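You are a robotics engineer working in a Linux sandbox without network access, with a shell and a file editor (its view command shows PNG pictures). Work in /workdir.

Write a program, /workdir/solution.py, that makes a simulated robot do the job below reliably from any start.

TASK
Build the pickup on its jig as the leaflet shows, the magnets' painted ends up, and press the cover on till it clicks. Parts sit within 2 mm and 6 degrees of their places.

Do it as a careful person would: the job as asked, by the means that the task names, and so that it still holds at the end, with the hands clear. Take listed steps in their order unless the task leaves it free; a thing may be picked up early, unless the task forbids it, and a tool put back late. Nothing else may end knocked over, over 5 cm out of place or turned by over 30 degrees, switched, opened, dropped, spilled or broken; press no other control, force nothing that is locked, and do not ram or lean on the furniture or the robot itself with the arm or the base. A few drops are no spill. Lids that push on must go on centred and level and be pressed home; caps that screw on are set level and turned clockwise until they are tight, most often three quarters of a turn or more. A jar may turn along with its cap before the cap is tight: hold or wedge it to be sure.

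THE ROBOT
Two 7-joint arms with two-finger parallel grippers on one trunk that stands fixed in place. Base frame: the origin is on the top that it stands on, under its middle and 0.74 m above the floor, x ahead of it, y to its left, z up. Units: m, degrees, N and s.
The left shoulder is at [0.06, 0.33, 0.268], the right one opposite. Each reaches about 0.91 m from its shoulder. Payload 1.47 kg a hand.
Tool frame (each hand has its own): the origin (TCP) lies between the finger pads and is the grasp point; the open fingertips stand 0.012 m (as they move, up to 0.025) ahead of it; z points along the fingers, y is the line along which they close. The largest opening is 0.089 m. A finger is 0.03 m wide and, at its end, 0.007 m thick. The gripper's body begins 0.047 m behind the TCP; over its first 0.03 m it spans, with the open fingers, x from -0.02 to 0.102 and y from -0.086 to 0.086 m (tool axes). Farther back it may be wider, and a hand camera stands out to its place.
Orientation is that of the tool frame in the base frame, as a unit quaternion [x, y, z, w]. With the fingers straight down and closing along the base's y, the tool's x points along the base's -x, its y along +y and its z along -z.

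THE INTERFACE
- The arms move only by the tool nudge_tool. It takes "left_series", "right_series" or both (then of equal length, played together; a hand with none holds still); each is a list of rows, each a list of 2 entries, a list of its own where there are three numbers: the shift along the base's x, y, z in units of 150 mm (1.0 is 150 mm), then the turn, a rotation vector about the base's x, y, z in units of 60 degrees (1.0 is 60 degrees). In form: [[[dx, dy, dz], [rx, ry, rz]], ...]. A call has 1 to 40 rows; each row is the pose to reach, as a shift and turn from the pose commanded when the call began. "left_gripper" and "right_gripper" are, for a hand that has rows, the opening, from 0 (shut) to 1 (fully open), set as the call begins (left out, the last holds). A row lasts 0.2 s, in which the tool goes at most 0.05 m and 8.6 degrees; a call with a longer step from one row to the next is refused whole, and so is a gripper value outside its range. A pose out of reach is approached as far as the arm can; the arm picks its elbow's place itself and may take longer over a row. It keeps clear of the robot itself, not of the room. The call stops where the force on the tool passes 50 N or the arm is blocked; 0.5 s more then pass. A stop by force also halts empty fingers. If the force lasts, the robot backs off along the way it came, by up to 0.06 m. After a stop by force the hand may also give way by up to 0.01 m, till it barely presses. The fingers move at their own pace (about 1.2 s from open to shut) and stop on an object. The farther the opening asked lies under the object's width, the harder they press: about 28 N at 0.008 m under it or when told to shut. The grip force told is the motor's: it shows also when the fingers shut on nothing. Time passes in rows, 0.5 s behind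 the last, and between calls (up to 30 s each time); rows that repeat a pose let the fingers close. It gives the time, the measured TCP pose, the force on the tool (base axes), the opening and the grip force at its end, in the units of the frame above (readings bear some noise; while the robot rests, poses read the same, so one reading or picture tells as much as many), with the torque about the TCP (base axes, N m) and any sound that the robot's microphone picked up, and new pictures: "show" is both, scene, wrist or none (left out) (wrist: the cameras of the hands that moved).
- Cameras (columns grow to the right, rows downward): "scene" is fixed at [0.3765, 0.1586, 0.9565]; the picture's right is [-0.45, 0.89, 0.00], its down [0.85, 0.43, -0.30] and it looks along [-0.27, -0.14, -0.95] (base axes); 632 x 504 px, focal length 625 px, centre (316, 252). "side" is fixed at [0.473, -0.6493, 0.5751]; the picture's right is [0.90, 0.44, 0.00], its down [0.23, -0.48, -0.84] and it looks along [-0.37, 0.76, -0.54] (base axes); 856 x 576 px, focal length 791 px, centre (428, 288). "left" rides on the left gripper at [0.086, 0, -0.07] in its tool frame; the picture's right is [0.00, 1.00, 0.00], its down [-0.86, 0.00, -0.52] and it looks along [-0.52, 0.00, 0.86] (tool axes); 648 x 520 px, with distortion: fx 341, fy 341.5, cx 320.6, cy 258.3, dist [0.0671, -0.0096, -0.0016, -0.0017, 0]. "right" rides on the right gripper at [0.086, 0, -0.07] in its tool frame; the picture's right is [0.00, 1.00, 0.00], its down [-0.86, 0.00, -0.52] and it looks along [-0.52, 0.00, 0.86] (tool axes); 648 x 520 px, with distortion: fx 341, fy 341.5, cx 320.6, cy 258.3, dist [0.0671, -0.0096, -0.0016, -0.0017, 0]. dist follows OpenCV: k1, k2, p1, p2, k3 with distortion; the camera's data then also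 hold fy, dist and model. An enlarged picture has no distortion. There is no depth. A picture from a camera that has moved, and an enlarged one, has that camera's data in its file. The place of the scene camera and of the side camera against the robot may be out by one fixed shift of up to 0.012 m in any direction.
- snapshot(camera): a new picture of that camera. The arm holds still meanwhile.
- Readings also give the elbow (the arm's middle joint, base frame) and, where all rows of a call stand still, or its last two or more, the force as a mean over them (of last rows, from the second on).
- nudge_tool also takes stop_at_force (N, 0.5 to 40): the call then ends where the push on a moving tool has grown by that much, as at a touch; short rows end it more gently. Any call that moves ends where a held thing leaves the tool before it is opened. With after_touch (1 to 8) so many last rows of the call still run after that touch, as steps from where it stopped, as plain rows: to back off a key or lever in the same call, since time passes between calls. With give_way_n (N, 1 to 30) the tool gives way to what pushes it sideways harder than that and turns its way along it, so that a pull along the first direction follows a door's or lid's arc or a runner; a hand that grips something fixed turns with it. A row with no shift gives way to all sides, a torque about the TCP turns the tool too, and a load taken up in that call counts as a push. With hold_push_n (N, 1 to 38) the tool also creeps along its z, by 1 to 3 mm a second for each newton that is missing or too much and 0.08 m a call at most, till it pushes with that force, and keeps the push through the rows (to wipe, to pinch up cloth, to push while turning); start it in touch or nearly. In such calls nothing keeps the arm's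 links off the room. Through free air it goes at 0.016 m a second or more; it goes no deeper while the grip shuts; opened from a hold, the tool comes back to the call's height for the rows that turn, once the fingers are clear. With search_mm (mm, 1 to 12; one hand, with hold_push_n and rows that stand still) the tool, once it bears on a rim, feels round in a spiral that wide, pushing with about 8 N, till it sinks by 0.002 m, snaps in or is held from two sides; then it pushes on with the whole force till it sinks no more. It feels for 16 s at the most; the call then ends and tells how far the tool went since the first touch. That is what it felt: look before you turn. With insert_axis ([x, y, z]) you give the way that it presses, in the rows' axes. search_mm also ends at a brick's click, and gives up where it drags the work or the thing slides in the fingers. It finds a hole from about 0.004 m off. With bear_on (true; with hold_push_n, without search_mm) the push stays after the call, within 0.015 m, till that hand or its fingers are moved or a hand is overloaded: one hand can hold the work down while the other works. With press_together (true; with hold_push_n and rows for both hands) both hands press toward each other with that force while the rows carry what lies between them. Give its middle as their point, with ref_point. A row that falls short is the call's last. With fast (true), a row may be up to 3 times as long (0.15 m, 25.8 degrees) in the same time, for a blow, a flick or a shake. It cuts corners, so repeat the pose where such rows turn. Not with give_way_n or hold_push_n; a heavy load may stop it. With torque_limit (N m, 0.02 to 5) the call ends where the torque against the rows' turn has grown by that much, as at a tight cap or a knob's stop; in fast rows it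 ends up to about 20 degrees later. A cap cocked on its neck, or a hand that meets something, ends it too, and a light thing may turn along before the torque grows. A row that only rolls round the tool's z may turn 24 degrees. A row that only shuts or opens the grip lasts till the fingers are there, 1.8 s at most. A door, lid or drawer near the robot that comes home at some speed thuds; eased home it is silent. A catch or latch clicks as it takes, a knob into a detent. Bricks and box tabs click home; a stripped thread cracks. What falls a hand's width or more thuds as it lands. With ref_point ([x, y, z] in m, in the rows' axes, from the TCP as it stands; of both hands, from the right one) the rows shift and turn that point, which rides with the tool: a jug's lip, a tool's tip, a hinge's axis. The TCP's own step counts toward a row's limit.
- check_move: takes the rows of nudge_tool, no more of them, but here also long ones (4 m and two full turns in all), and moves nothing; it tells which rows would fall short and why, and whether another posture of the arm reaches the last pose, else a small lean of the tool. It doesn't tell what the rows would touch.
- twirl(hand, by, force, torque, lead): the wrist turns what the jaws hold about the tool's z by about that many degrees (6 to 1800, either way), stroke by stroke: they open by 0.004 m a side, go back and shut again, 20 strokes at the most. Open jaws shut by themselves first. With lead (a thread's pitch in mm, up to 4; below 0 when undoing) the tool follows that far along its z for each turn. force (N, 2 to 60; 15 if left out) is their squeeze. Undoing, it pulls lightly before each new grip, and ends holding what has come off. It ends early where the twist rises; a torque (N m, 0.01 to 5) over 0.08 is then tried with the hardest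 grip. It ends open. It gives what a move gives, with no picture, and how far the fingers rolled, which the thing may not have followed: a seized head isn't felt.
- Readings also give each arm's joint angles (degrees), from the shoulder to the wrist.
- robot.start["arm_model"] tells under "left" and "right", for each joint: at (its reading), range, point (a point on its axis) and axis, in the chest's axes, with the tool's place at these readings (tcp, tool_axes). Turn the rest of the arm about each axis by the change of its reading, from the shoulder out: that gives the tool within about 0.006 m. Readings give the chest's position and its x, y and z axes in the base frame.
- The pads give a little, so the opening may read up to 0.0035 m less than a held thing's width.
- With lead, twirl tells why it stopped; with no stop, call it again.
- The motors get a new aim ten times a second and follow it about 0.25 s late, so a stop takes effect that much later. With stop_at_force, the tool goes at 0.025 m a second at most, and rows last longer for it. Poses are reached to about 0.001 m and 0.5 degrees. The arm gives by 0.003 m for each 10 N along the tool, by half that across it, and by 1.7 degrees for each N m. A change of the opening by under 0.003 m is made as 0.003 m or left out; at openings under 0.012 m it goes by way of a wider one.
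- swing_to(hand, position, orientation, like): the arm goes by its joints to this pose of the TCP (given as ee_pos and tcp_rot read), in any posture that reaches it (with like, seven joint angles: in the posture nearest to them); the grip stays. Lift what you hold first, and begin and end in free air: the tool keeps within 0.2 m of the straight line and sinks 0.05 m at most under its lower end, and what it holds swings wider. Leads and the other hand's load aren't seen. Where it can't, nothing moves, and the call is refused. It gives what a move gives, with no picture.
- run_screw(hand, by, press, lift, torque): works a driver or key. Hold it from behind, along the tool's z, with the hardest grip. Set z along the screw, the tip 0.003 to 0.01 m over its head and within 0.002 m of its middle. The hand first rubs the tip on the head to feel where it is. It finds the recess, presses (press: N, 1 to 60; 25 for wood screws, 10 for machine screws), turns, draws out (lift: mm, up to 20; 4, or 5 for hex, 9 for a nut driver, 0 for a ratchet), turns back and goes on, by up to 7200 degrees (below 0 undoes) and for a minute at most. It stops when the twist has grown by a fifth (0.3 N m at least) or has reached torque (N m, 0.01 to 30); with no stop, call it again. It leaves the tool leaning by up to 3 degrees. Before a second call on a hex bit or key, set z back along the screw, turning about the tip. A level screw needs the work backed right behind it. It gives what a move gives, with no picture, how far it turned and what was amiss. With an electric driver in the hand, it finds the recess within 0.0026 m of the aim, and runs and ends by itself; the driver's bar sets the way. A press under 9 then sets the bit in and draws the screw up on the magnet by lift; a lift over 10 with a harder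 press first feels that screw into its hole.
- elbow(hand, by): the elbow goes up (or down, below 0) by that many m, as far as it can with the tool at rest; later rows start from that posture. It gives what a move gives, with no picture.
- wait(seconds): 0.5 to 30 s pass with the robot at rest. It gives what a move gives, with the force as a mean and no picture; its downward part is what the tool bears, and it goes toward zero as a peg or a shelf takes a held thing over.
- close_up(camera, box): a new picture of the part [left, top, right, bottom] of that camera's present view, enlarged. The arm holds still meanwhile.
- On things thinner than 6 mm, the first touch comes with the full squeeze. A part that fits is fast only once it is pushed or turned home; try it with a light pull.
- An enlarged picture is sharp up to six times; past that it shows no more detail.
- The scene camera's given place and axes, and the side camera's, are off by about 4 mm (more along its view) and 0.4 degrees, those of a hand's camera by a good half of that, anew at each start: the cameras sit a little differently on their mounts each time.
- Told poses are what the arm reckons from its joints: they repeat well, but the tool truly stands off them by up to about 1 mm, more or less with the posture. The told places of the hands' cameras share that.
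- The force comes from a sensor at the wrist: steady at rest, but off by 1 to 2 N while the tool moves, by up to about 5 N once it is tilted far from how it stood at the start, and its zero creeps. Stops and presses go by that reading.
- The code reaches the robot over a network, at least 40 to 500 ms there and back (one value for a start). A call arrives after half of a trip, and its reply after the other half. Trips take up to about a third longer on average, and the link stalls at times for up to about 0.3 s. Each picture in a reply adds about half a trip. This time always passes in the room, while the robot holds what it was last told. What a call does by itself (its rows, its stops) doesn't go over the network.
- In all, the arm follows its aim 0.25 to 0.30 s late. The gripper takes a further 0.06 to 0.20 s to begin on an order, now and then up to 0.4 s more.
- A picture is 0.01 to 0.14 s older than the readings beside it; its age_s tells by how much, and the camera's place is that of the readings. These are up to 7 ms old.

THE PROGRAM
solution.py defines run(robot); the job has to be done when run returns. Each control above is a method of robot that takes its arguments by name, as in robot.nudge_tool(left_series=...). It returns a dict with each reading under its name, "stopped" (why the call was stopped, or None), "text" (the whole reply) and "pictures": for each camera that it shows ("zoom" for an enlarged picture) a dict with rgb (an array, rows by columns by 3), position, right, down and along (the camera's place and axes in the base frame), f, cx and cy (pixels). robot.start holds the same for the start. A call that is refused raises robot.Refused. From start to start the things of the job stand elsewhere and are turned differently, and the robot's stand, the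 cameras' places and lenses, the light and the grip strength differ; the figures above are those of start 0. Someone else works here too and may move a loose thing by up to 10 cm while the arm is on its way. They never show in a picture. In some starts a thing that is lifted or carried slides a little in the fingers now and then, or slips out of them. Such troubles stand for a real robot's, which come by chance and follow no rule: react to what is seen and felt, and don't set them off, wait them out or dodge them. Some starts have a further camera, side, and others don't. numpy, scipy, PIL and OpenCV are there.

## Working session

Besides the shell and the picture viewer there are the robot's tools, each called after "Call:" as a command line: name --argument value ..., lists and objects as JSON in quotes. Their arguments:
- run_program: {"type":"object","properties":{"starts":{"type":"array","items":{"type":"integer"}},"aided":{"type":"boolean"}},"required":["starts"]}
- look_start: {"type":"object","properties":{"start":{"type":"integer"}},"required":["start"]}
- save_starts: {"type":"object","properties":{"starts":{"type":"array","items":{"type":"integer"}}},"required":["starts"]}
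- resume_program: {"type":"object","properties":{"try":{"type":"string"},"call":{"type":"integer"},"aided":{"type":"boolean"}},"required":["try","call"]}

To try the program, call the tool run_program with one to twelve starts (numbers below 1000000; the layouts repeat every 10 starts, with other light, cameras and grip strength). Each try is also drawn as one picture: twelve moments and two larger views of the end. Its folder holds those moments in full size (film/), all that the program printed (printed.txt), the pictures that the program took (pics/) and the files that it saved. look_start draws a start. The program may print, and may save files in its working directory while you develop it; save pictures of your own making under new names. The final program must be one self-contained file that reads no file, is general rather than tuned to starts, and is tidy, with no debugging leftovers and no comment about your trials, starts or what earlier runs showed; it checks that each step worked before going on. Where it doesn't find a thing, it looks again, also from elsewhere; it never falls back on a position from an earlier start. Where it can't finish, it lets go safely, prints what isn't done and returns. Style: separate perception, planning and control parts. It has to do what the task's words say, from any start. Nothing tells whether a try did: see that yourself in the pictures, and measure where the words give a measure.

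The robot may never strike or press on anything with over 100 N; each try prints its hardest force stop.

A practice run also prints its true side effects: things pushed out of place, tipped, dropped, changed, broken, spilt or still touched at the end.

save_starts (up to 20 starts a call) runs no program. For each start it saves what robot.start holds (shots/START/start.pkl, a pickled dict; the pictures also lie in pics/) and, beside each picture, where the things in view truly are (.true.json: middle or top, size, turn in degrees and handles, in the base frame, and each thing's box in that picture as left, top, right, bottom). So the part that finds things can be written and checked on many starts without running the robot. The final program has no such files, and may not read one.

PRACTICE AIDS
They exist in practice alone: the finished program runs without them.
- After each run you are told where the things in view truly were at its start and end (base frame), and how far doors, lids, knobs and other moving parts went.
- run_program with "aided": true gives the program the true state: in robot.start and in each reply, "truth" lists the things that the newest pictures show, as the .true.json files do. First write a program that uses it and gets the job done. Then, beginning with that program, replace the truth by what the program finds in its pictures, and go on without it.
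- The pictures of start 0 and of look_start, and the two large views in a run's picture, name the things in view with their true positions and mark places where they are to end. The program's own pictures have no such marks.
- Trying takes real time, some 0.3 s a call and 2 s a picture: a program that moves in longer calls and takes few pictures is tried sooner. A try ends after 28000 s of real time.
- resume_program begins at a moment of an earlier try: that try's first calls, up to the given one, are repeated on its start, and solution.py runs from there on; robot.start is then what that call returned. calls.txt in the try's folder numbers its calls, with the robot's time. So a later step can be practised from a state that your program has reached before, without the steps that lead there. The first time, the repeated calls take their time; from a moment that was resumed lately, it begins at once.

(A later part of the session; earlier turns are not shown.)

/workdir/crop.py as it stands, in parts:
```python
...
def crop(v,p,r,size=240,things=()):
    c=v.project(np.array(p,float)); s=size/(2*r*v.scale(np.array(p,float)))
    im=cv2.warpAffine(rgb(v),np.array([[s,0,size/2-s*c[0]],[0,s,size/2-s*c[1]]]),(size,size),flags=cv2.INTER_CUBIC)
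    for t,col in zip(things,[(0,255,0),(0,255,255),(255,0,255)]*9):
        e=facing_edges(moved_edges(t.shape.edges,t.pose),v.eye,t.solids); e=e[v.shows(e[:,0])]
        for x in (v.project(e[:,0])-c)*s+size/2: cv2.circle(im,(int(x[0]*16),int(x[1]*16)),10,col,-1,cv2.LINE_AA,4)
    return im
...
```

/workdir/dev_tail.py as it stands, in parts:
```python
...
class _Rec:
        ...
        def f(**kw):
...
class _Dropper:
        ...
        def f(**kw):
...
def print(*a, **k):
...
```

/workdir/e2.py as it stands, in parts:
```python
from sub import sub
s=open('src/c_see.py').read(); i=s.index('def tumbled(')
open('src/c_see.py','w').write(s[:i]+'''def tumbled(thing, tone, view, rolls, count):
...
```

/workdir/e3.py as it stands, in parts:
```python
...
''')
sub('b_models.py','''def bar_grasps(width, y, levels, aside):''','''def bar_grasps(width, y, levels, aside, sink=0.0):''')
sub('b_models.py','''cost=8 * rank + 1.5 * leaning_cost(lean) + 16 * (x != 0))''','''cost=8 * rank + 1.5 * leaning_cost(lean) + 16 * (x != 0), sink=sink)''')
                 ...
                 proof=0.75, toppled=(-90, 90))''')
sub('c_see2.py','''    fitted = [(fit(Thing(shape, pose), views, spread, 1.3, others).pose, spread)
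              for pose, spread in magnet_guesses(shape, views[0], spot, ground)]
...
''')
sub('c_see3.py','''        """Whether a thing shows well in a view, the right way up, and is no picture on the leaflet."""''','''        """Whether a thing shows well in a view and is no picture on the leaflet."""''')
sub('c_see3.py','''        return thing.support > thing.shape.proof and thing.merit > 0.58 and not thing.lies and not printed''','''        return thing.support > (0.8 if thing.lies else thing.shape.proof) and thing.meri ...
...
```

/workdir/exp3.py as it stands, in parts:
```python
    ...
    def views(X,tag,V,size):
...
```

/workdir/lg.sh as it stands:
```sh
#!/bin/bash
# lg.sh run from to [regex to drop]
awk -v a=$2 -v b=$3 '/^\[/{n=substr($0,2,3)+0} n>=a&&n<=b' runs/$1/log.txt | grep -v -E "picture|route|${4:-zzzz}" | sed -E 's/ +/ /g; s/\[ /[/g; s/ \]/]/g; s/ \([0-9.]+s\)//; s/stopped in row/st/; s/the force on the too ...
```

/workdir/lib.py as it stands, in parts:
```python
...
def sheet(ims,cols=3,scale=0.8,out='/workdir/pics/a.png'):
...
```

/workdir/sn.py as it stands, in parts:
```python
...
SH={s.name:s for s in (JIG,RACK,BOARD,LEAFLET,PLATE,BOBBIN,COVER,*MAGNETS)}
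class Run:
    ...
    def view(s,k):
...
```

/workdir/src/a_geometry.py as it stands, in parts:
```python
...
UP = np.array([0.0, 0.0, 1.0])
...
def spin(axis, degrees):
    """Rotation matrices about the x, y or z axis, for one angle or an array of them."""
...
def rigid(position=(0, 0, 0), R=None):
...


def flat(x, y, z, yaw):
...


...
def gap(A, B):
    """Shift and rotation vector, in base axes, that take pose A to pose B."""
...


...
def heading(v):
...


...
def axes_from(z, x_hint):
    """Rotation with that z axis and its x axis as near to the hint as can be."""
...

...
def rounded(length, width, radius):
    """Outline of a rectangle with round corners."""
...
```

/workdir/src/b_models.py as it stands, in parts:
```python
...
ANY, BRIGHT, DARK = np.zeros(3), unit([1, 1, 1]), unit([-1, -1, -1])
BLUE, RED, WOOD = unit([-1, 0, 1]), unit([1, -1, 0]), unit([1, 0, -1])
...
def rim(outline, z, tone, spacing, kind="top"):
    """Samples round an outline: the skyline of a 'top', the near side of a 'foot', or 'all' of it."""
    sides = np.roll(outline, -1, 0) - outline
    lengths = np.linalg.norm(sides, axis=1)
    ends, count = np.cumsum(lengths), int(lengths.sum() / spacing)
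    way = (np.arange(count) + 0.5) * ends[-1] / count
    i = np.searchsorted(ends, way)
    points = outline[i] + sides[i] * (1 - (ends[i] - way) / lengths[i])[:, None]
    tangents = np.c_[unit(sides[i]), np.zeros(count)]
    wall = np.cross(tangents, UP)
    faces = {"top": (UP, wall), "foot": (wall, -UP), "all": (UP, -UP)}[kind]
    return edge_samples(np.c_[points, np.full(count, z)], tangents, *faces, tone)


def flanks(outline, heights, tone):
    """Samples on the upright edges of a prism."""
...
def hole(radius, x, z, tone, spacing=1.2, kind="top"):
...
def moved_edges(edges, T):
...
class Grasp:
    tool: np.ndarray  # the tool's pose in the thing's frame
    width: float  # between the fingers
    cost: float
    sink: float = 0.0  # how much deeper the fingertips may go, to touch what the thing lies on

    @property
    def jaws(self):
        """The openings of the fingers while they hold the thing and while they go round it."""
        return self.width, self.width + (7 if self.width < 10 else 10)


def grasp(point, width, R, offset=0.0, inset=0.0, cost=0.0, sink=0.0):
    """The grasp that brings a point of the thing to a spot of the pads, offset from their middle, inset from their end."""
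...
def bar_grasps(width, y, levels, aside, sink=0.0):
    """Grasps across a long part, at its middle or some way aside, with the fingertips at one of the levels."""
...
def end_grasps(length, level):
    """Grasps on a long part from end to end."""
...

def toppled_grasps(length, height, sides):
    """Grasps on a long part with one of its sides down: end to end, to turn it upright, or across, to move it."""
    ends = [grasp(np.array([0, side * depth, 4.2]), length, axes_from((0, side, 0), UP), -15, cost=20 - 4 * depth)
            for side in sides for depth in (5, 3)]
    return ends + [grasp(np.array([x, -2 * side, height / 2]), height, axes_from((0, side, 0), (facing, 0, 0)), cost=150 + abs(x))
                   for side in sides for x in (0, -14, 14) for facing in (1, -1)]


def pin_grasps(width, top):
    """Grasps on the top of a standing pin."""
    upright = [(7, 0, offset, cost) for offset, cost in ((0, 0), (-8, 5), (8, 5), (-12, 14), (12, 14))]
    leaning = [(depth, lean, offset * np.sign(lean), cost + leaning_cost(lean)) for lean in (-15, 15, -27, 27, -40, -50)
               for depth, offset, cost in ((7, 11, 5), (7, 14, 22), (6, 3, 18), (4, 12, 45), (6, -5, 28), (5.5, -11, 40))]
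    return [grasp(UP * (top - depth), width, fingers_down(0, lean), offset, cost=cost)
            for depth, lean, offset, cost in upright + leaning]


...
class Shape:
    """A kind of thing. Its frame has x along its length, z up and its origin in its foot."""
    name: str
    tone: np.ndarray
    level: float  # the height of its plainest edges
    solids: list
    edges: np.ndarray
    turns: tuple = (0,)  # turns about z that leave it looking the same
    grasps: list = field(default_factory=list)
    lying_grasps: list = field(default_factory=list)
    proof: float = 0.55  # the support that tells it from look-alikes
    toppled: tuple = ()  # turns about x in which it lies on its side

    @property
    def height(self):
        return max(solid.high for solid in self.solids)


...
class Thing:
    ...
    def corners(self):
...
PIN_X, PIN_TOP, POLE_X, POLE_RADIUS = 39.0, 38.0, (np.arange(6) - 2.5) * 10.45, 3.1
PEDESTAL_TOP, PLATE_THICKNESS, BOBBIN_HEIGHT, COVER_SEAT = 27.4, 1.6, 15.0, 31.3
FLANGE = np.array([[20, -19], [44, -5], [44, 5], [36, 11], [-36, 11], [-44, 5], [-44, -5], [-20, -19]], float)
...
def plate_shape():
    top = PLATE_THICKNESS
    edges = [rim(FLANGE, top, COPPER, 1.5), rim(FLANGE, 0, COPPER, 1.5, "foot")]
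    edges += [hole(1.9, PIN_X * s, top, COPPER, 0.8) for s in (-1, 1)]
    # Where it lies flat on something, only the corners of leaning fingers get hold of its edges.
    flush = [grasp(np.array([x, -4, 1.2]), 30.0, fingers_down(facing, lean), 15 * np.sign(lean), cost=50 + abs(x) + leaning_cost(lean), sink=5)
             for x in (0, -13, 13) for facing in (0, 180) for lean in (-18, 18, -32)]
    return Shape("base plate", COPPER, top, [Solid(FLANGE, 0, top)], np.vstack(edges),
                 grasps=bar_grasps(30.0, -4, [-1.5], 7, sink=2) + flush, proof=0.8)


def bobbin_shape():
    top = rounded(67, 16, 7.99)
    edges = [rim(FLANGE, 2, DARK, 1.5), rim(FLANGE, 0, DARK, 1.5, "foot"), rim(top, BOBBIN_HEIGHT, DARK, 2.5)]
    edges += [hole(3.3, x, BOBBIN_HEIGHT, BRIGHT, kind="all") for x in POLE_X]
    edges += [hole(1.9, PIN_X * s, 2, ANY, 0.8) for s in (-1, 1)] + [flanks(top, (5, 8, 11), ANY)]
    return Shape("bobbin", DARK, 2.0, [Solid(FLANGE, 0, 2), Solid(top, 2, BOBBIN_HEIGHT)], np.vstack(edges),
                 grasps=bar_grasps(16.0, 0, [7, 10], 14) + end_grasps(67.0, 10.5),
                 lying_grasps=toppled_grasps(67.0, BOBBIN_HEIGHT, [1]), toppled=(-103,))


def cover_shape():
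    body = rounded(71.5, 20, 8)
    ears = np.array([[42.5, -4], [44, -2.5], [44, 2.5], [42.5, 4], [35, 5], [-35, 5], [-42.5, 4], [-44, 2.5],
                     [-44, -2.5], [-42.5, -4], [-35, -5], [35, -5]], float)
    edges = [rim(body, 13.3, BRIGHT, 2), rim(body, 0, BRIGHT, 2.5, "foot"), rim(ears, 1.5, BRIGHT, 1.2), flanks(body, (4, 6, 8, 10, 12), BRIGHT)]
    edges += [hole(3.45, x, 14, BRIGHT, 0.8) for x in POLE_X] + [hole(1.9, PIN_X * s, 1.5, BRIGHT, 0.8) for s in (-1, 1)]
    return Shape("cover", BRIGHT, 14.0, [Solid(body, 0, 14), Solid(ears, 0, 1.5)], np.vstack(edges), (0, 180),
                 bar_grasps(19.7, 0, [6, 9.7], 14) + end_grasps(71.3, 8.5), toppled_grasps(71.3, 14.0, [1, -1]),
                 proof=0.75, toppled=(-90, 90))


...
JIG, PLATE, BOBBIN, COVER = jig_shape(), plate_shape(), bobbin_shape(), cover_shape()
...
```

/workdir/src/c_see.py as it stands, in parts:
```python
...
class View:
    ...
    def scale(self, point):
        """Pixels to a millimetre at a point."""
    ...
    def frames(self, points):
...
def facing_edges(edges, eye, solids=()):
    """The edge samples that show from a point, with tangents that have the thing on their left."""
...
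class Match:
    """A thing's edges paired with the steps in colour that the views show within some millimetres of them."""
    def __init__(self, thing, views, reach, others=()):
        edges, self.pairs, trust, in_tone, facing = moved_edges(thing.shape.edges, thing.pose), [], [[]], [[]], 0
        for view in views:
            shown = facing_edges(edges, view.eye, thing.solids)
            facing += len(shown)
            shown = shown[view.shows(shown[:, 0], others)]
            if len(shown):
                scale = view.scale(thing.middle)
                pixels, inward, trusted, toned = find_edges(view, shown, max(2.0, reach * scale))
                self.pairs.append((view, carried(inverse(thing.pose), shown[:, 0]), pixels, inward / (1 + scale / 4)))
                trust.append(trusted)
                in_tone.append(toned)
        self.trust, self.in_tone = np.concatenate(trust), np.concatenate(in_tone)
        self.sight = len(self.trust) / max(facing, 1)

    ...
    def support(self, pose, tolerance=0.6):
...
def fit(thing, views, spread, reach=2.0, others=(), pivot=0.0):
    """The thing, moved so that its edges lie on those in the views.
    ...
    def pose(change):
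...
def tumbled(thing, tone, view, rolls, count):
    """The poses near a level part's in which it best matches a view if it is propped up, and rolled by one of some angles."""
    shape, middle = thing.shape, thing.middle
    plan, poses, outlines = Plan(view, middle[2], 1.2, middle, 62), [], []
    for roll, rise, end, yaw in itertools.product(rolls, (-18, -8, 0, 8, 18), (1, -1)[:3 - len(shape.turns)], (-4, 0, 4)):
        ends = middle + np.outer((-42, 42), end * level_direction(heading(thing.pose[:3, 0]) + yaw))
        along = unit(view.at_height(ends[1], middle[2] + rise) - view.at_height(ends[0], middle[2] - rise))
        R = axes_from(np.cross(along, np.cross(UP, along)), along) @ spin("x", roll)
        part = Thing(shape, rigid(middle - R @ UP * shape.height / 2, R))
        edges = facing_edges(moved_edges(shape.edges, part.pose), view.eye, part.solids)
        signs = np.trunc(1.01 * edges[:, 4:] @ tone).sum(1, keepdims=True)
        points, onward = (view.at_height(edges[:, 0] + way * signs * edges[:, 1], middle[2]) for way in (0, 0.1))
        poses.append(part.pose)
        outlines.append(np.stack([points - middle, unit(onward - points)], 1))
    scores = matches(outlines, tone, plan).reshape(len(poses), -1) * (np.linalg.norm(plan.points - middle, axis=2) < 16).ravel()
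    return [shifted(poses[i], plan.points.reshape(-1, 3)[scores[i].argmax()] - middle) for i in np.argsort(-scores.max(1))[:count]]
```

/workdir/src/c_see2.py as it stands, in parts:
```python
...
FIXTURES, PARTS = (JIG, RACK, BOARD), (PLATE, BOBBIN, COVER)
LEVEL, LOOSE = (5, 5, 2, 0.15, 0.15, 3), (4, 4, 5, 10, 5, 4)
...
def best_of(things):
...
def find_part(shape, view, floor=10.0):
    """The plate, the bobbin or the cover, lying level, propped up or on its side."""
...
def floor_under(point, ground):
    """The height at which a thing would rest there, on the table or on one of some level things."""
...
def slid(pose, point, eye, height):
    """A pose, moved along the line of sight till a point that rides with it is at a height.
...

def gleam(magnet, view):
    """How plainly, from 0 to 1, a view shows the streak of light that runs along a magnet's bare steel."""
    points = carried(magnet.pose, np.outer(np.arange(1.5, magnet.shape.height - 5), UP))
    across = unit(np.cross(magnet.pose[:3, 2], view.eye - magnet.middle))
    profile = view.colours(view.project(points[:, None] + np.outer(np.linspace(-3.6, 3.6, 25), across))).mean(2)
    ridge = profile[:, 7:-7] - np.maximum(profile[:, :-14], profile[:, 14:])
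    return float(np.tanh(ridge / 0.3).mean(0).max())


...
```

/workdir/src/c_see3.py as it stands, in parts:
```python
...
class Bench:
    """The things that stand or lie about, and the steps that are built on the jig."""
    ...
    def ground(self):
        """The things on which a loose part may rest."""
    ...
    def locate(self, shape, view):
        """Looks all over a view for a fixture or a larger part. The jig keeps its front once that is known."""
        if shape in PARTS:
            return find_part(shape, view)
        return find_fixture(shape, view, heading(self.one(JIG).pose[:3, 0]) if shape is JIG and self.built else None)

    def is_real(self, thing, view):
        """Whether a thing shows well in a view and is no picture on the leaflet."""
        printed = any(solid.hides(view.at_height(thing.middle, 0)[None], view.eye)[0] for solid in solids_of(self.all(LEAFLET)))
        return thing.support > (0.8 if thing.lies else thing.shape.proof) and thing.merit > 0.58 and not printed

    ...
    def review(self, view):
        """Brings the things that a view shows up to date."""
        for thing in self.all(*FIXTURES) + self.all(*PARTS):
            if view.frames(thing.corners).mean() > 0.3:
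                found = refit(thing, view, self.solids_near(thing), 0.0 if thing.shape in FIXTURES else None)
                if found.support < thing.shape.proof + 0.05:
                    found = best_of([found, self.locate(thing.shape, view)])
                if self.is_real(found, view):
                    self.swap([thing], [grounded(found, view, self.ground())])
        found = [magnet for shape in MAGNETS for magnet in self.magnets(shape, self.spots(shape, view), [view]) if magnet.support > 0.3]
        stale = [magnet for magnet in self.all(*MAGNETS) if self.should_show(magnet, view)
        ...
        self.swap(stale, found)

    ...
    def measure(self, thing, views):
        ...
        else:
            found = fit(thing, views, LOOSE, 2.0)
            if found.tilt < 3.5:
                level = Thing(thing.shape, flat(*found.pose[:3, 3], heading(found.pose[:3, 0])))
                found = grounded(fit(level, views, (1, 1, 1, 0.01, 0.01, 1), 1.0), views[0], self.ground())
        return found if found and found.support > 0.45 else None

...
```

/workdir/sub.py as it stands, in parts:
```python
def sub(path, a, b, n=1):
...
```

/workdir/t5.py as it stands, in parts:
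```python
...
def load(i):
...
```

```bash
cd /workdir; ./lg.sh 035_start0 121 182 | grep -E "<cover|<blue" | cut -c1-120 | awk '!a[$0]++' | head -20;  python3 crop.py 035_start0:100,-49,27,55:130,135,157,157d,182; grep -l "tt1[2-8][0-9]" runs/*/log.txt
```

```text
 <blue m [124.9 215.9 10.] y90 t0.0 s0.87/0.72 err[1.9 -0.1 -0.5] tt0>
 <blue m [76.8 135.9 -0.] y90 t0.0 s1.00/1.00 err[1.8 -0.1 -0.5] tt0>
 <blue m [95. 197.8 0.] y90 t0.0 s0.95/0.94 err[2. -0.2 -0.5] tt0>
 <blue m [123.7 213.6 10.] y90 t0.0 s0.90/0.72 err[0.7 -2.4 -0.5] tt0>
 <blue m [94. 196. -0.] y90 t0.0 s0.98/0.89 err[1. -2. -0.5] tt0>
 <blue m [75.7 134. -0.] y90 t0.0 s1.00/1.00 err[0.7 -2. -0.5] tt0>
 <blue m [220.2 -37.7 0.] y90 t0.0 s0.95/1.00 err[1.2 -1.7 -0.5] tt0>
 <blue m [219.4 -35.9 -0.] y90 t0.0 s1.00/1.00 err[0.4 0.1 -0.5] tt0>
 <cover [31.4 684.4 23.6] y-6 t113.1 s0.91/0.74>
 <blue m [124.3 216. 10.] y90 t0.0 s0.94/0.72 err[1.3 -0. -0.5] tt0>
 <blue m [76.3 135.8 -0.] y90 t0.0 s1.00/1.00 err[1.3 -0.2 -0.5] tt0>
 <blue m [94.4 197.7 -0.] y90 t0.0 s0.97/0.94 err[1.4 -0.3 -0.5] tt0>
 <blue m [124. 213.7 10.] y90 t0.0 s0.94/0.72 err[1. -2.3 -0.5] tt0>
 <blue m [94.3 196.1 -0.] y90 t0.0 s1.00/0.89 err[1.3 -1.9 -0.5] tt0>
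 <blue m [76. 134.2 -0.] y90 t0.0 s1.00/1.00 err[1. -1.8 -0.5] tt0>
 <blue m [220.3 -37.7 -0.] y90 t0.0 s0.98/1.00 err[1.3 -1.7 -0.5] tt0>
 <blue m [219.3 -37.7 -0.] y90 t0.0 s1.00/1.00 err[0.3 -1.7 -0.5] tt0>
runs/027_start25/log.txt
```

View /workdir/pics/a.png

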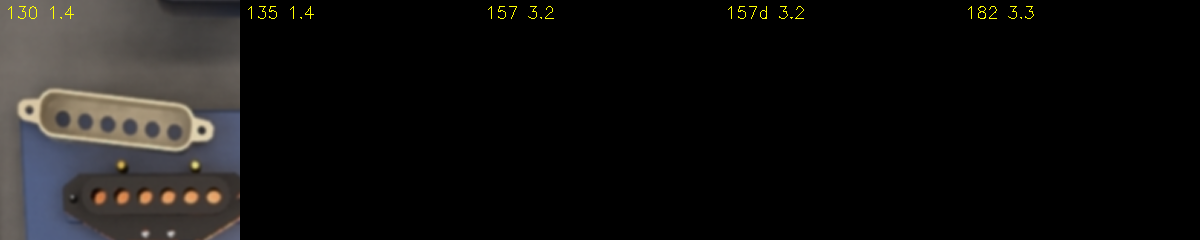

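```bash
cd /workdir; python3 - <<'E'
exec(open('sn.py').read().split("if __name__")[0])
import glob
for d in sorted(glob.glob('runs/0[23]*/rec.pkl')):
    try: S,L=pickle.load(open(d,'rb'))
    except Exception as e: continue
    seen={}
    for k,(n,kw,r) in enumerate(L,1):
        if n=='close_up' and isinstance(r,dict):
            for x in r.get('truth',[]):
                if any(w in x['name'] for w in('cover','bobbin','copper')) and x.get('tilt',0)>=19 and x['centre'][2]<0.045:
                    seen.setdefault((x['name'][-6:],x['tilt'],tuple(np.round(x['centre'],2))),[]).append(k)
    for key,ks in seen.items(): print(d[5:-8],key[0],key[1],[float(v) for v in key[2]],len(ks),ks[0])
E
```

```text
021_start0  cover 25 [0.02, -0.14, 0.01] 67 7
022_start0  cover 25 [0.02, -0.14, 0.01] 31 7
022_start2  plate 21 [0.15, 0.04, 0.03] 37 50
022_start3  cover 30 [0.29, 0.1, 0.01] 55 8
022_start5 bobbin 103 [0.29, -0.08, 0.01] 3 235
024_start0  cover 25 [0.02, -0.14, 0.01] 86 7
024_start3  cover 30 [0.29, 0.1, 0.01] 50 8
026_start0  cover 25 [0.02, -0.14, 0.01] 52 8
027_start20  cover 25 [0.02, -0.14, 0.01] 50 7
027_start23  cover 30 [0.29, 0.1, 0.01] 30 8
027_start23 bobbin 103 [0.49, 0.37, 0.01] 15 72
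027_start24  plate 27 [0.2, 0.11, 0.02] 36 39
027_start25  cover 180 [0.2, -0.12, 0.03] 36 337
028_start20  cover 25 [0.02, -0.14, 0.01] 61 8
028_start23  cover 30 [0.29, 0.1, 0.01] 48 8
029_start6  plate 21 [0.14, 0.2, 0.02] 2 74
034_start0  cover 25 [0.02, -0.14, 0.01] 186 8
034_start3  cover 30 [0.29, 0.1, 0.01] 71 8
034_start6  cover 90 [0.31, 0.18, 0.01] 15 320
034_start8 bobbin 23 [0.16, -0.09, 0.02] 15 77
035_start0  cover 25 [0.02, -0.14, 0.01] 25 8
035_start0  cover 180 [0.1, -0.05, 0.03] 50 128
035_start12  plate 23 [0.15, 0.04, 0.03] 52 42
035_start2 bobbin 103 [0.19, 0.13, 0.01] 12 110
035_start2 bobbin 103 [0.19, 0.12, 0.01] 146 161
035_start3  cover 30 [0.29, 0.1, 0.01] 23 8
035_start3  cover 29 [0.29, 0.1, 0.01] 15 114
035_start3 bobbin 33 [0.18, -0.03, 0.04] 5 139
035_start7  plate 23 [0.17, 0.05, 0.02] 5 39
035_start7  plate 21 [0.17, 0.05, 0.02] 2 65
035_start7  plate 20 [0.18, 0.06, 0.02] 2 78
```

```bash
cd /workdir; cat > e4.py <<'E'
from sub import sub
sub('b_models.py','bar_grasps(30.0, -4, [-1.5], 7, sink=2)','bar_grasps(30.0, -4, [-1.5], 7, sink=0.6)')
s=open('src/b_models.py').read(); i=s.index('def toppled_grasps('); j=s.index('def pin_grasps(')
open('src/b_models.py','w').write(s[:i]+'''def righting_grasps(length, sides, width, y, spots):
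    """Grasps for turning a long part upright: end to end if a side is down, across near an end if its top is.

    spots: where the pads' rear corners may go for the latter, as (x, z, lean).
    """
    ends = [grasp(np.array([0, side * depth, 4.2]), length, axes_from((0, side, 0), UP), -15, cost=20 - 4 * depth)
            for side in sides for depth in (5, 3)]
    return ends + [grasp(np.array([end * x, y, z]), width, axes_from(UP, (end, 0, 0)) @ spin("y", -lean), -15, cost=24 - lean)
                   for end in (1, -1) for x, z, lean in spots]


'''+s[j:])
sub('b_models.py','''    toppled: tuple = ()  # turns about x in which it lies on its side
''','''    toppled: tuple = ()  # turns about x in which it lies on its side or on its top
    lying_edges: tuple = ()  # further edges that show when it lies
''')
sub('b_models.py','''    @property
    def middle(self):''','''    @property
    def edges(self):
        return moved_edges(np.vstack([self.shape.edges, *(self.shape.lying_edges if self.lies else ())]), self.pose)

    @property
    def middle(self):''')
sub('b_models.py','''    edges += [hole(1.9, PIN_X * s, 2, ANY, 0.8) for s in (-1, 1)] + [flanks(top, (5, 8, 11), ANY)]
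''','''    edges += [hole(1.9, PIN_X * s, 2, ANY, 0.8) for s in (-1, 1)]
    coil = [rim(top, 13, RED, 1.5, "head"), rim(top, 2.2, RED, 1.5, "heel"), flanks(top, np.arange(3.5, 12), ANY),
            flanks(FLANGE, (0.5, 1, 1.5), DARK)]
''')
sub('b_models.py','''                 lying_grasps=toppled_grasps(67.0, BOBBIN_HEIGHT, [1]), toppled=(-103,))''','''                 lying_grasps=righting_grasps(67.0, [1], 30.0, -4, [(9, 3.5, 20), (9, 4, 14)]),
                 toppled=(-103, 130, 180), lying_edges=coil)''')
sub('b_models.py''',''', flanks(body, (4, 6, 8, 10, 12), BRIGHT)]
''',''']
''')
sub('b_models.py','''    return Shape("cover"''','''    underside = [rim(rounded(68.7, 17.2, 6.6)[::-1], 0, BRIGHT, 1.2, "all"), rim(ears, 0, BRIGHT, 1.2, "foot"),
                 flanks(body, np.arange(3, 13), BRIGHT)]
    return Shape("cover"''')
sub('b_models.py','''end_grasps(71.3, 8.5), toppled_grasps(71.3, 14.0, [1, -1]),
                 proof=0.75, toppled=(-90, 90))''','''end_grasps(71.3, 8.5),
                 righting_grasps(71.3, [1, -1], 19.7, 0, [(12, 0.5, 24), (14, 3.5, 17)]), 0.75, (-90, 90, 180), underside)''')
sub('b_models.py','''    """Samples round an outline: the skyline of a 'top', the near side of a 'foot', or 'all' of it."""''','''    """Samples round an outline: the skyline of a 'top', the near side of a 'foot', or 'all' of it.

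    'head' and 'heel' are the upper and the lower border of a band on a wall.
    """''')
sub('b_models.py','''"all": (UP, -UP)}[kind]''','''"all": (UP, -UP), "head": (0 * wall, wall), "heel": (wall, 0 * wall)}[kind]''')
sub('c_see.py','''moved_edges(thing.shape.edges, thing.pose), [], [[]], [[]], 0''','''thing.edges, [], [[]], [[]], 0''')
sub('c_see.py','''facing_edges(moved_edges(shape.edges, part.pose), view.eye, part.solids)''','''facing_edges(part.edges, view.eye, part.solids)''')
sub('c_see2.py','''def gleam(''','''def settled(part, views, ground):
    """A part that has fallen over, set to rest on what is under it, unless the views show it to be propped up."""
    shape, level = part.shape, flat(0, 0, 0, heading(part.pose[:3, 0]))
    rest = min((level @ rigid(R=spin("x", roll)) for roll in shape.toppled), key=lambda pose: np.linalg.norm(gap(pose, part.pose)[3:]))
    upright, resting = np.abs(rest[2, :3]) > 0.6, part
    for reach in (2.5, 1.2):
        resting = Thing(shape, rigid(resting.middle - rest[:3, 2] * shape.height / 2, rest[:3, :3]))
        lift = floor_under(resting.middle, ground) - resting.corners[:, 2].min()
        resting.pose = slid(resting.pose, resting.middle, views[0].eye, resting.middle[2] + lift)
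        resting = fit(resting, views, np.r_[np.where(upright, 0.01, 3), np.where(upright, 3, 0.01)], reach)
        rest = resting.pose
    return resting if resting.support > part.support - 0.08 else part


def gleam(''')
sub('c_see3.py','''        if shape in PARTS:
            return find_part(shape, view)
''','''        if shape in PARTS:
            return self.at_rest(find_part(shape, view), [view])
''')
sub('c_see3.py','''    def is_real(self''','''    def at_rest(self, thing, views):
        return settled(thing, views, self.ground()) if thing.lies and thing.shape.toppled else thing

    def is_real(self''')
sub('c_see3.py','''                if found.support < thing.shape.proof + 0.05:
                    found = best_of([found, self.locate(thing.shape, view)])
''','''                found = self.at_rest(found, [view])
                if found.support < thing.shape.proof + 0.05 or not self.is_real(found, view):
                    found = best_of([found, self.locate(thing.shape, view)])
''')
sub('c_see3.py','''            found = fit(thing, views, LOOSE, 2.0)
''','''            found = self.at_rest(fit(thing, views, LOOSE, 2.0), views)
''')
sub('c_see3.py','''        return found if found and found.support > 0.45 else None''','''            if Match(found, views[:1], 0.6).support(found.pose) < 0.25:
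                return None
        return found if found and found.support > 0.45 else None''')
E
python3 e4.py; sed -i 's/facing_edges(moved_edges(t.shape.edges,t.pose)/facing_edges(t.edges/' crop.py lib.py; cat > t63.py <<'E'
exec(open('sn.py').read().split("if __name__")[0])
exec(open('crop.py').read().split('\n',2)[2].split('if __name__')[0])
CASES=[('027_start25',COVER,337,9999),('035_start0',COVER,128,200),('034_start6',COVER,320,999),('035_start2',BOBBIN,110,200),('022_start5',BOBBIN,235,999),('027_start23',BOBBIN,72,999),('035_start12',PLATE,42,70),('034_start8',BOBBIN,77,999)]
NM={COVER:'cover',BOBBIN:'bobbin',PLATE:'copper'}
ims=[]
for run,shape,a,b in [CASES[int(i)] for i in sys.argv[1:]]:
    R=Run(run); n=0
    for k,(nm,kw,r) in enumerate(R.L,1):
        if nm=='close_up' and a<=k<=b and n<8:
            x=[x for x in r['truth'] if NM[shape] in x['name']]
            if not x: continue
            p=1e3*np.array(x[0]['centre']); v=R.view(k)
            if not v.frames(p): continue
            B=Bench(); last=[y for y in R.N if y[1]=='review' and y[0]<=k][-1]; B.things=[Thing(SH[m],q) for m,q in last[3] if m in('jig','rack','board')]
            t0=time.time(); f=B.locate(shape,v); n+=1; c=f.middle-4*f.pose[:3,1]*(shape is not COVER)
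            print(run,k,'px %.1f'%v.scale(p),'err',(c-p).round(1),'tilt',round(f.tilt),x[0]['tilt'],'s %.2f/%.2f'%(f.support,f.sight),'%.1fs'%(time.time()-t0))
            im=crop(v,p,55,things=[f]); cv2.putText(im,str(k),(5,18),0,0.55,(0,255,255),1); ims.append(im)
sheet(ims,8,0.8,'/workdir/pics/a%s.png'%sys.argv[1])
E
(python3 t63.py 0 1 2 7 > o1.txt 2>&1 &  python3 t63.py 3 4 5 6 > o2.txt 2>&1; wait); cat o1.txt o2.txt
```

```text
027_start25 337 px 1.3 err [  1.3   2.2 -10.1] tilt 36 180 s 0.83/1.00 2.9s
027_start25 342 px 1.4 err [-0.2  6.5  8.3] tilt 11 180 s 0.79/1.00 2.3s
027_start25 347 px 2.8 err [ 0.2  1.7 -0.6] tilt 11 180 s 0.64/1.00 1.4s
027_start25 353 px 1.3 err [  0.8   2.1 -10.1] tilt 36 180 s 0.83/1.00 1.9s
027_start25 358 px 1.4 err [0.7 6.  6.8] tilt 10 180 s 0.81/1.00 1.9s
027_start25 363 px 2.8 err [ 0.   2.  -1.2] tilt 11 180 s 0.65/1.00 1.3s
027_start25 369 px 1.3 err [ 1.   2.  -9.7] tilt 36 180 s 0.82/1.00 2.0s
027_start25 374 px 1.4 err [0.3 6.6 8.2] tilt 11 180 s 0.80/1.00 2.0s
035_start0 128 px 1.4 err [  2.    0.5 -13.6] tilt 14 180 s 0.67/0.78 1.9s
035_start0 130 px 1.4 err [ -1.7  -3.7 -12.6] tilt 31 180 s 0.65/1.00 2.3s
035_start0 167 px 1.4 err [ 65.2 -13.7   0.8] tilt 90 180 s 0.66/0.90 2.0s
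035_start0 169 px 1.4 err [ -1.6  -3.5 -12.7] tilt 31 180 s 0.65/1.00 2.0s
035_start0 195 px 1.4 err [ 4.7 -8.7  2.1] tilt 18 180 s 0.68/0.83 2.5s
035_start0 200 px 1.3 err [ -4.4  -1.9 -11.7] tilt 31 180 s 0.69/1.00 2.0s
034_start6 325 px 1.4 err [-2.   0.1 -0. ] tilt 90 90 s 0.83/1.00 2.0s
034_start6 327 px 1.4 err [-5.9  1.2 21.8] tilt 91 90 s 0.74/1.00 2.2s
034_start6 375 px 1.9 err [ 2.   1.3 -2.2] tilt 100 90 s 0.64/1.00 1.4s
034_start6 380 px 1.9 err [ 1.6 -2.1  4.8] tilt 111 90 s 0.75/0.81 1.5s
034_start8 77 px 1.4 err [  1.4  -4.7 -12. ] tilt 158 23 s 0.93/1.00 4.2s
034_start8 82 px 1.3 err [ -0.1  -3.4 -16.5] tilt 180 23 s 0.98/1.00 3.1s
034_start8 115 px 1.9 err [ 0.9 -5.3 -7.6] tilt 155 23 s 0.99/1.00 2.4s
034_start8 130 px 2.2 err [ 59.2 -60.3  -7. ] tilt 162 23 s 0.53/1.00 2.5s
035_start2 115 px 1.3 err [-0.9  0.5 -5.5] tilt 180 103 s 0.49/1.00 4.7s
035_start2 117 px 1.3 err [44.6 -5.  -5.5] tilt 180 103 s 0.51/1.00 3.6s
035_start2 119 px 2.7 err [ -5.2 -19.3  -5.8] tilt 157 103 s 0.44/1.00 3.7s
035_start2 126 px 2.8 err [-25.4 -14.4   2.4] tilt 160 103 s 0.59/1.00 3.6s
035_start2 129 px 6.0 err [ 19.2   3.4 -10.6] tilt 171 103 s 0.59/0.76 2.4s
035_start2 138 px 1.3 err [-0.2  0.6 -5.5] tilt 180 103 s 0.53/1.00 3.1s
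035_start2 140 px 1.3 err [44.3 -4.7 -5.5] tilt 180 103 s 0.53/1.00 2.7s
035_start2 142 px 2.7 err [-14.2 -17.1  -5.5] tilt 180 103 s 0.50/1.00 2.8s
022_start5 235 px 1.4 err [-122.5 -114.     0.9] tilt 103 103 s 0.62/1.00 3.8s
022_start5 240 px 1.4 err [-138.9  -38.1    7.7] tilt 150 103 s 0.64/1.00 2.9s
035_start12 44 px 1.4 err [-1.  -0.4  1.2] tilt 24 23 s 0.99/1.00 1.5s
035_start12 49 px 1.4 err [ -0.6  -7.8 -18.6] tilt 22 23 s 0.98/0.58 1.8s
035_start12 51 px 2.6 err [ 0.2  0.5 -0.7] tilt 24 23 s 0.86/1.00 0.9s
035_start12 58 px 1.4 err [-0.7 -0.6  1. ] tilt 24 23 s 0.99/1.00 1.6s
035_start12 63 px 1.4 err [ -0.9  -8.2 -18.9] tilt 22 23 s 1.00/0.58 1.7s
035_start12 65 px 2.6 err [0.1 1.2 0.8] tilt 25 23 s 0.95/1.00 0.6s
```

```bash
cd /workdir; wc -l src/*.py; cat mk.sh; ls runs | tail -5; cat e4.py | head -150
```

```text
   175 src/a_geometry.py
   340 src/b_models.py
   204 src/c_see.py
   191 src/c_see2.py
   172 src/c_see3.py
   139 src/d_arm.py
   371 src/e_plan.py
   165 src/f_control.py
   465 src/g_job.py
  2222 total
cd /workdir; cat src/*.py dev_tail.py | sed "s/DROPRATE/${1:-0}/; s/DROPMODE/$2/" > solution.py; python3 -m pyflakes solution.py 2>/dev/null | head; python3 -c "import ast;ast.parse(open('solution.py').read())"
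035_start5
035_start6
035_start7
035_start8
035_start9
from sub import sub
sub('b_models.py','bar_grasps(30.0, -4, [-1.5], 7, sink=2)','bar_grasps(30.0, -4, [-1.5], 7, sink=0.6)')
s=open('src/b_models.py').read(); i=s.index('def toppled_grasps('); j=s.index('def pin_grasps(')
open('src/b_models.py','w').write(s[:i]+'''def righting_grasps(length, sides, width, y, spots):
    """Grasps for turning a long part upright: end to end if a side is down, across near an end if its top is.

    spots: where the pads' rear corners may go for the latter, as (x, z, lean).
    """
    ends = [grasp(np.array([0, side * depth, 4.2]), length, axes_from((0, side, 0), UP), -15, cost=20 - 4 * depth)
            for side in sides for depth in (5, 3)]
    return ends + [grasp(np.array([end * x, y, z]), width, axes_from(UP, (end, 0, 0)) @ spin("y", -lean), -15, cost=24 - lean)
                   for end in (1, -1) for x, z, lean in spots]


'''+s[j:])
sub('b_models.py','''    toppled: tuple = ()  # turns about x in which it lies on its side
''','''    toppled: tuple = ()  # turns about x in which it lies on its side or on its top
    lying_edges: tuple = ()  # further edges that show when it lies
''')
sub('b_models.py','''    @property
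    def middle(self):''','''    @property
    def edges(self):
        return moved_edges(np.vstack([self.shape.edges, *(self.shape.lying_edges if self.lies else ())]), self.pose)

    @property
    def middle(self):''')
sub('b_models.py','''    edges += [hole(1.9, PIN_X * s, 2, ANY, 0.8) for s in (-1, 1)] + [flanks(top, (5, 8, 11), ANY)]
''','''    edges += [hole(1.9, PIN_X * s, 2, ANY, 0.8) for s in (-1, 1)]
    coil = [rim(top, 13, RED, 1.5, "head"), rim(top, 2.2, RED, 1.5, "heel"), flanks(top, np.arange(3.5, 12), ANY),
            flanks(FLANGE, (0.5, 1, 1.5), DARK)]
''')
sub('b_models.py','''                 lying_grasps=toppled_grasps(67.0, BOBBIN_HEIGHT, [1]), toppled=(-103,))''','''                 lying_grasps=righting_grasps(67.0, [1], 30.0, -4, [(9, 3.5, 20), (9, 4, 14)]),
                 toppled=(-103, 130, 180), lying_edges=coil)''')
sub('b_models.py''',''', flanks(body, (4, 6, 8, 10, 12), BRIGHT)]
''',''']
''')
sub('b_models.py','''    return Shape("cover"''','''    underside = [rim(rounded(68.7, 17.2, 6.6)[::-1], 0, BRIGHT, 1.2, "all"), rim(ears, 0, BRIGHT, 1.2, "foot"),
                 flanks(body, np.arange(3, 13), BRIGHT)]
    return Shape("cover"''')
sub('b_models.py','''end_grasps(71.3, 8.5), toppled_grasps(71.3, 14.0, [1, -1]),
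                 proof=0.75, toppled=(-90, 90))''','''end_grasps(71.3, 8.5),
                 righting_grasps(71.3, [1, -1], 19.7, 0, [(12, 0.5, 24), (14, 3.5, 17)]), 0.75, (-90, 90, 180), underside)''')
sub('b_models.py','''    """Samples round an outline: the skyline of a 'top', the near side of a 'foot', or 'all' of it."""''','''    """Samples round an outline: the skyline of a 'top', the near side of a 'foot', or 'all' of it.

    'head' and 'heel' are the upper and the lower border of a band on a wall.
    """''')
sub('b_models.py','''"all": (UP, -UP)}[kind]''','''"all": (UP, -UP), "head": (0 * wall, wall), "heel": (wall, 0 * wall)}[kind]''')
sub('c_see.py','''moved_edges(thing.shape.edges, thing.pose), [], [[]], [[]], 0''','''thing.edges, [], [[]], [[]], 0''')
sub('c_see.py','''facing_edges(moved_edges(shape.edges, part.pose), view.eye, part.solids)''','''facing_edges(part.edges, view.eye, part.solids)''')
sub('c_see2.py','''def gleam(''','''def settled(part, views, ground):
    """A part that has fallen over, set to rest on what is under it, unless the views show it to be propped up."""
    shape, level = part.shape, flat(0, 0, 0, heading(part.pose[:3, 0]))
    rest = min((level @ rigid(R=spin("x", roll)) for roll in shape.toppled), key=lambda pose: np.linalg.norm(gap(pose, part.pose)[3:]))
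    upright, resting = np.abs(rest[2, :3]) > 0.6, part
    for reach in (2.5, 1.2):
        resting = Thing(shape, rigid(resting.middle - rest[:3, 2] * shape.height / 2, rest[:3, :3]))
        lift = floor_under(resting.middle, ground) - resting.corners[:, 2].min()
        resting.pose = slid(resting.pose, resting.middle, views[0].eye, resting.middle[2] + lift)
        resting = fit(resting, views, np.r_[np.where(upright, 0.01, 3), np.where(upright, 3, 0.01)], reach)
        rest = resting.pose
    return resting if resting.support > part.support - 0.08 else part


def gleam(''')
sub('c_see3.py','''        if shape in PARTS:
            return find_part(shape, view)
''','''        if shape in PARTS:
            return self.at_rest(find_part(shape, view), [view])
''')
sub('c_see3.py','''    def is_real(self''','''    def at_rest(self, thing, views):
        return settled(thing, views, self.ground()) if thing.lies and thing.shape.toppled else thing

    def is_real(self''')
sub('c_see3.py','''                if found.support < thing.shape.proof + 0.05:
                    found = best_of([found, self.locate(thing.shape, view)])
''','''                found = self.at_rest(found, [view])
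                if found.support < thing.shape.proof + 0.05 or not self.is_real(found, view):
                    found = best_of([found, self.locate(thing.shape, view)])
''')
sub('c_see3.py','''            found = fit(thing, views, LOOSE, 2.0)
''','''            found = self.at_rest(fit(thing, views, LOOSE, 2.0), views)
''')
sub('c_see3.py','''        return found if found and found.support > 0.45 else None''','''            if Match(found, views[:1], 0.6).support(found.pose) < 0.25:
                return None
        return found if found and found.support > 0.45 else None''')
```

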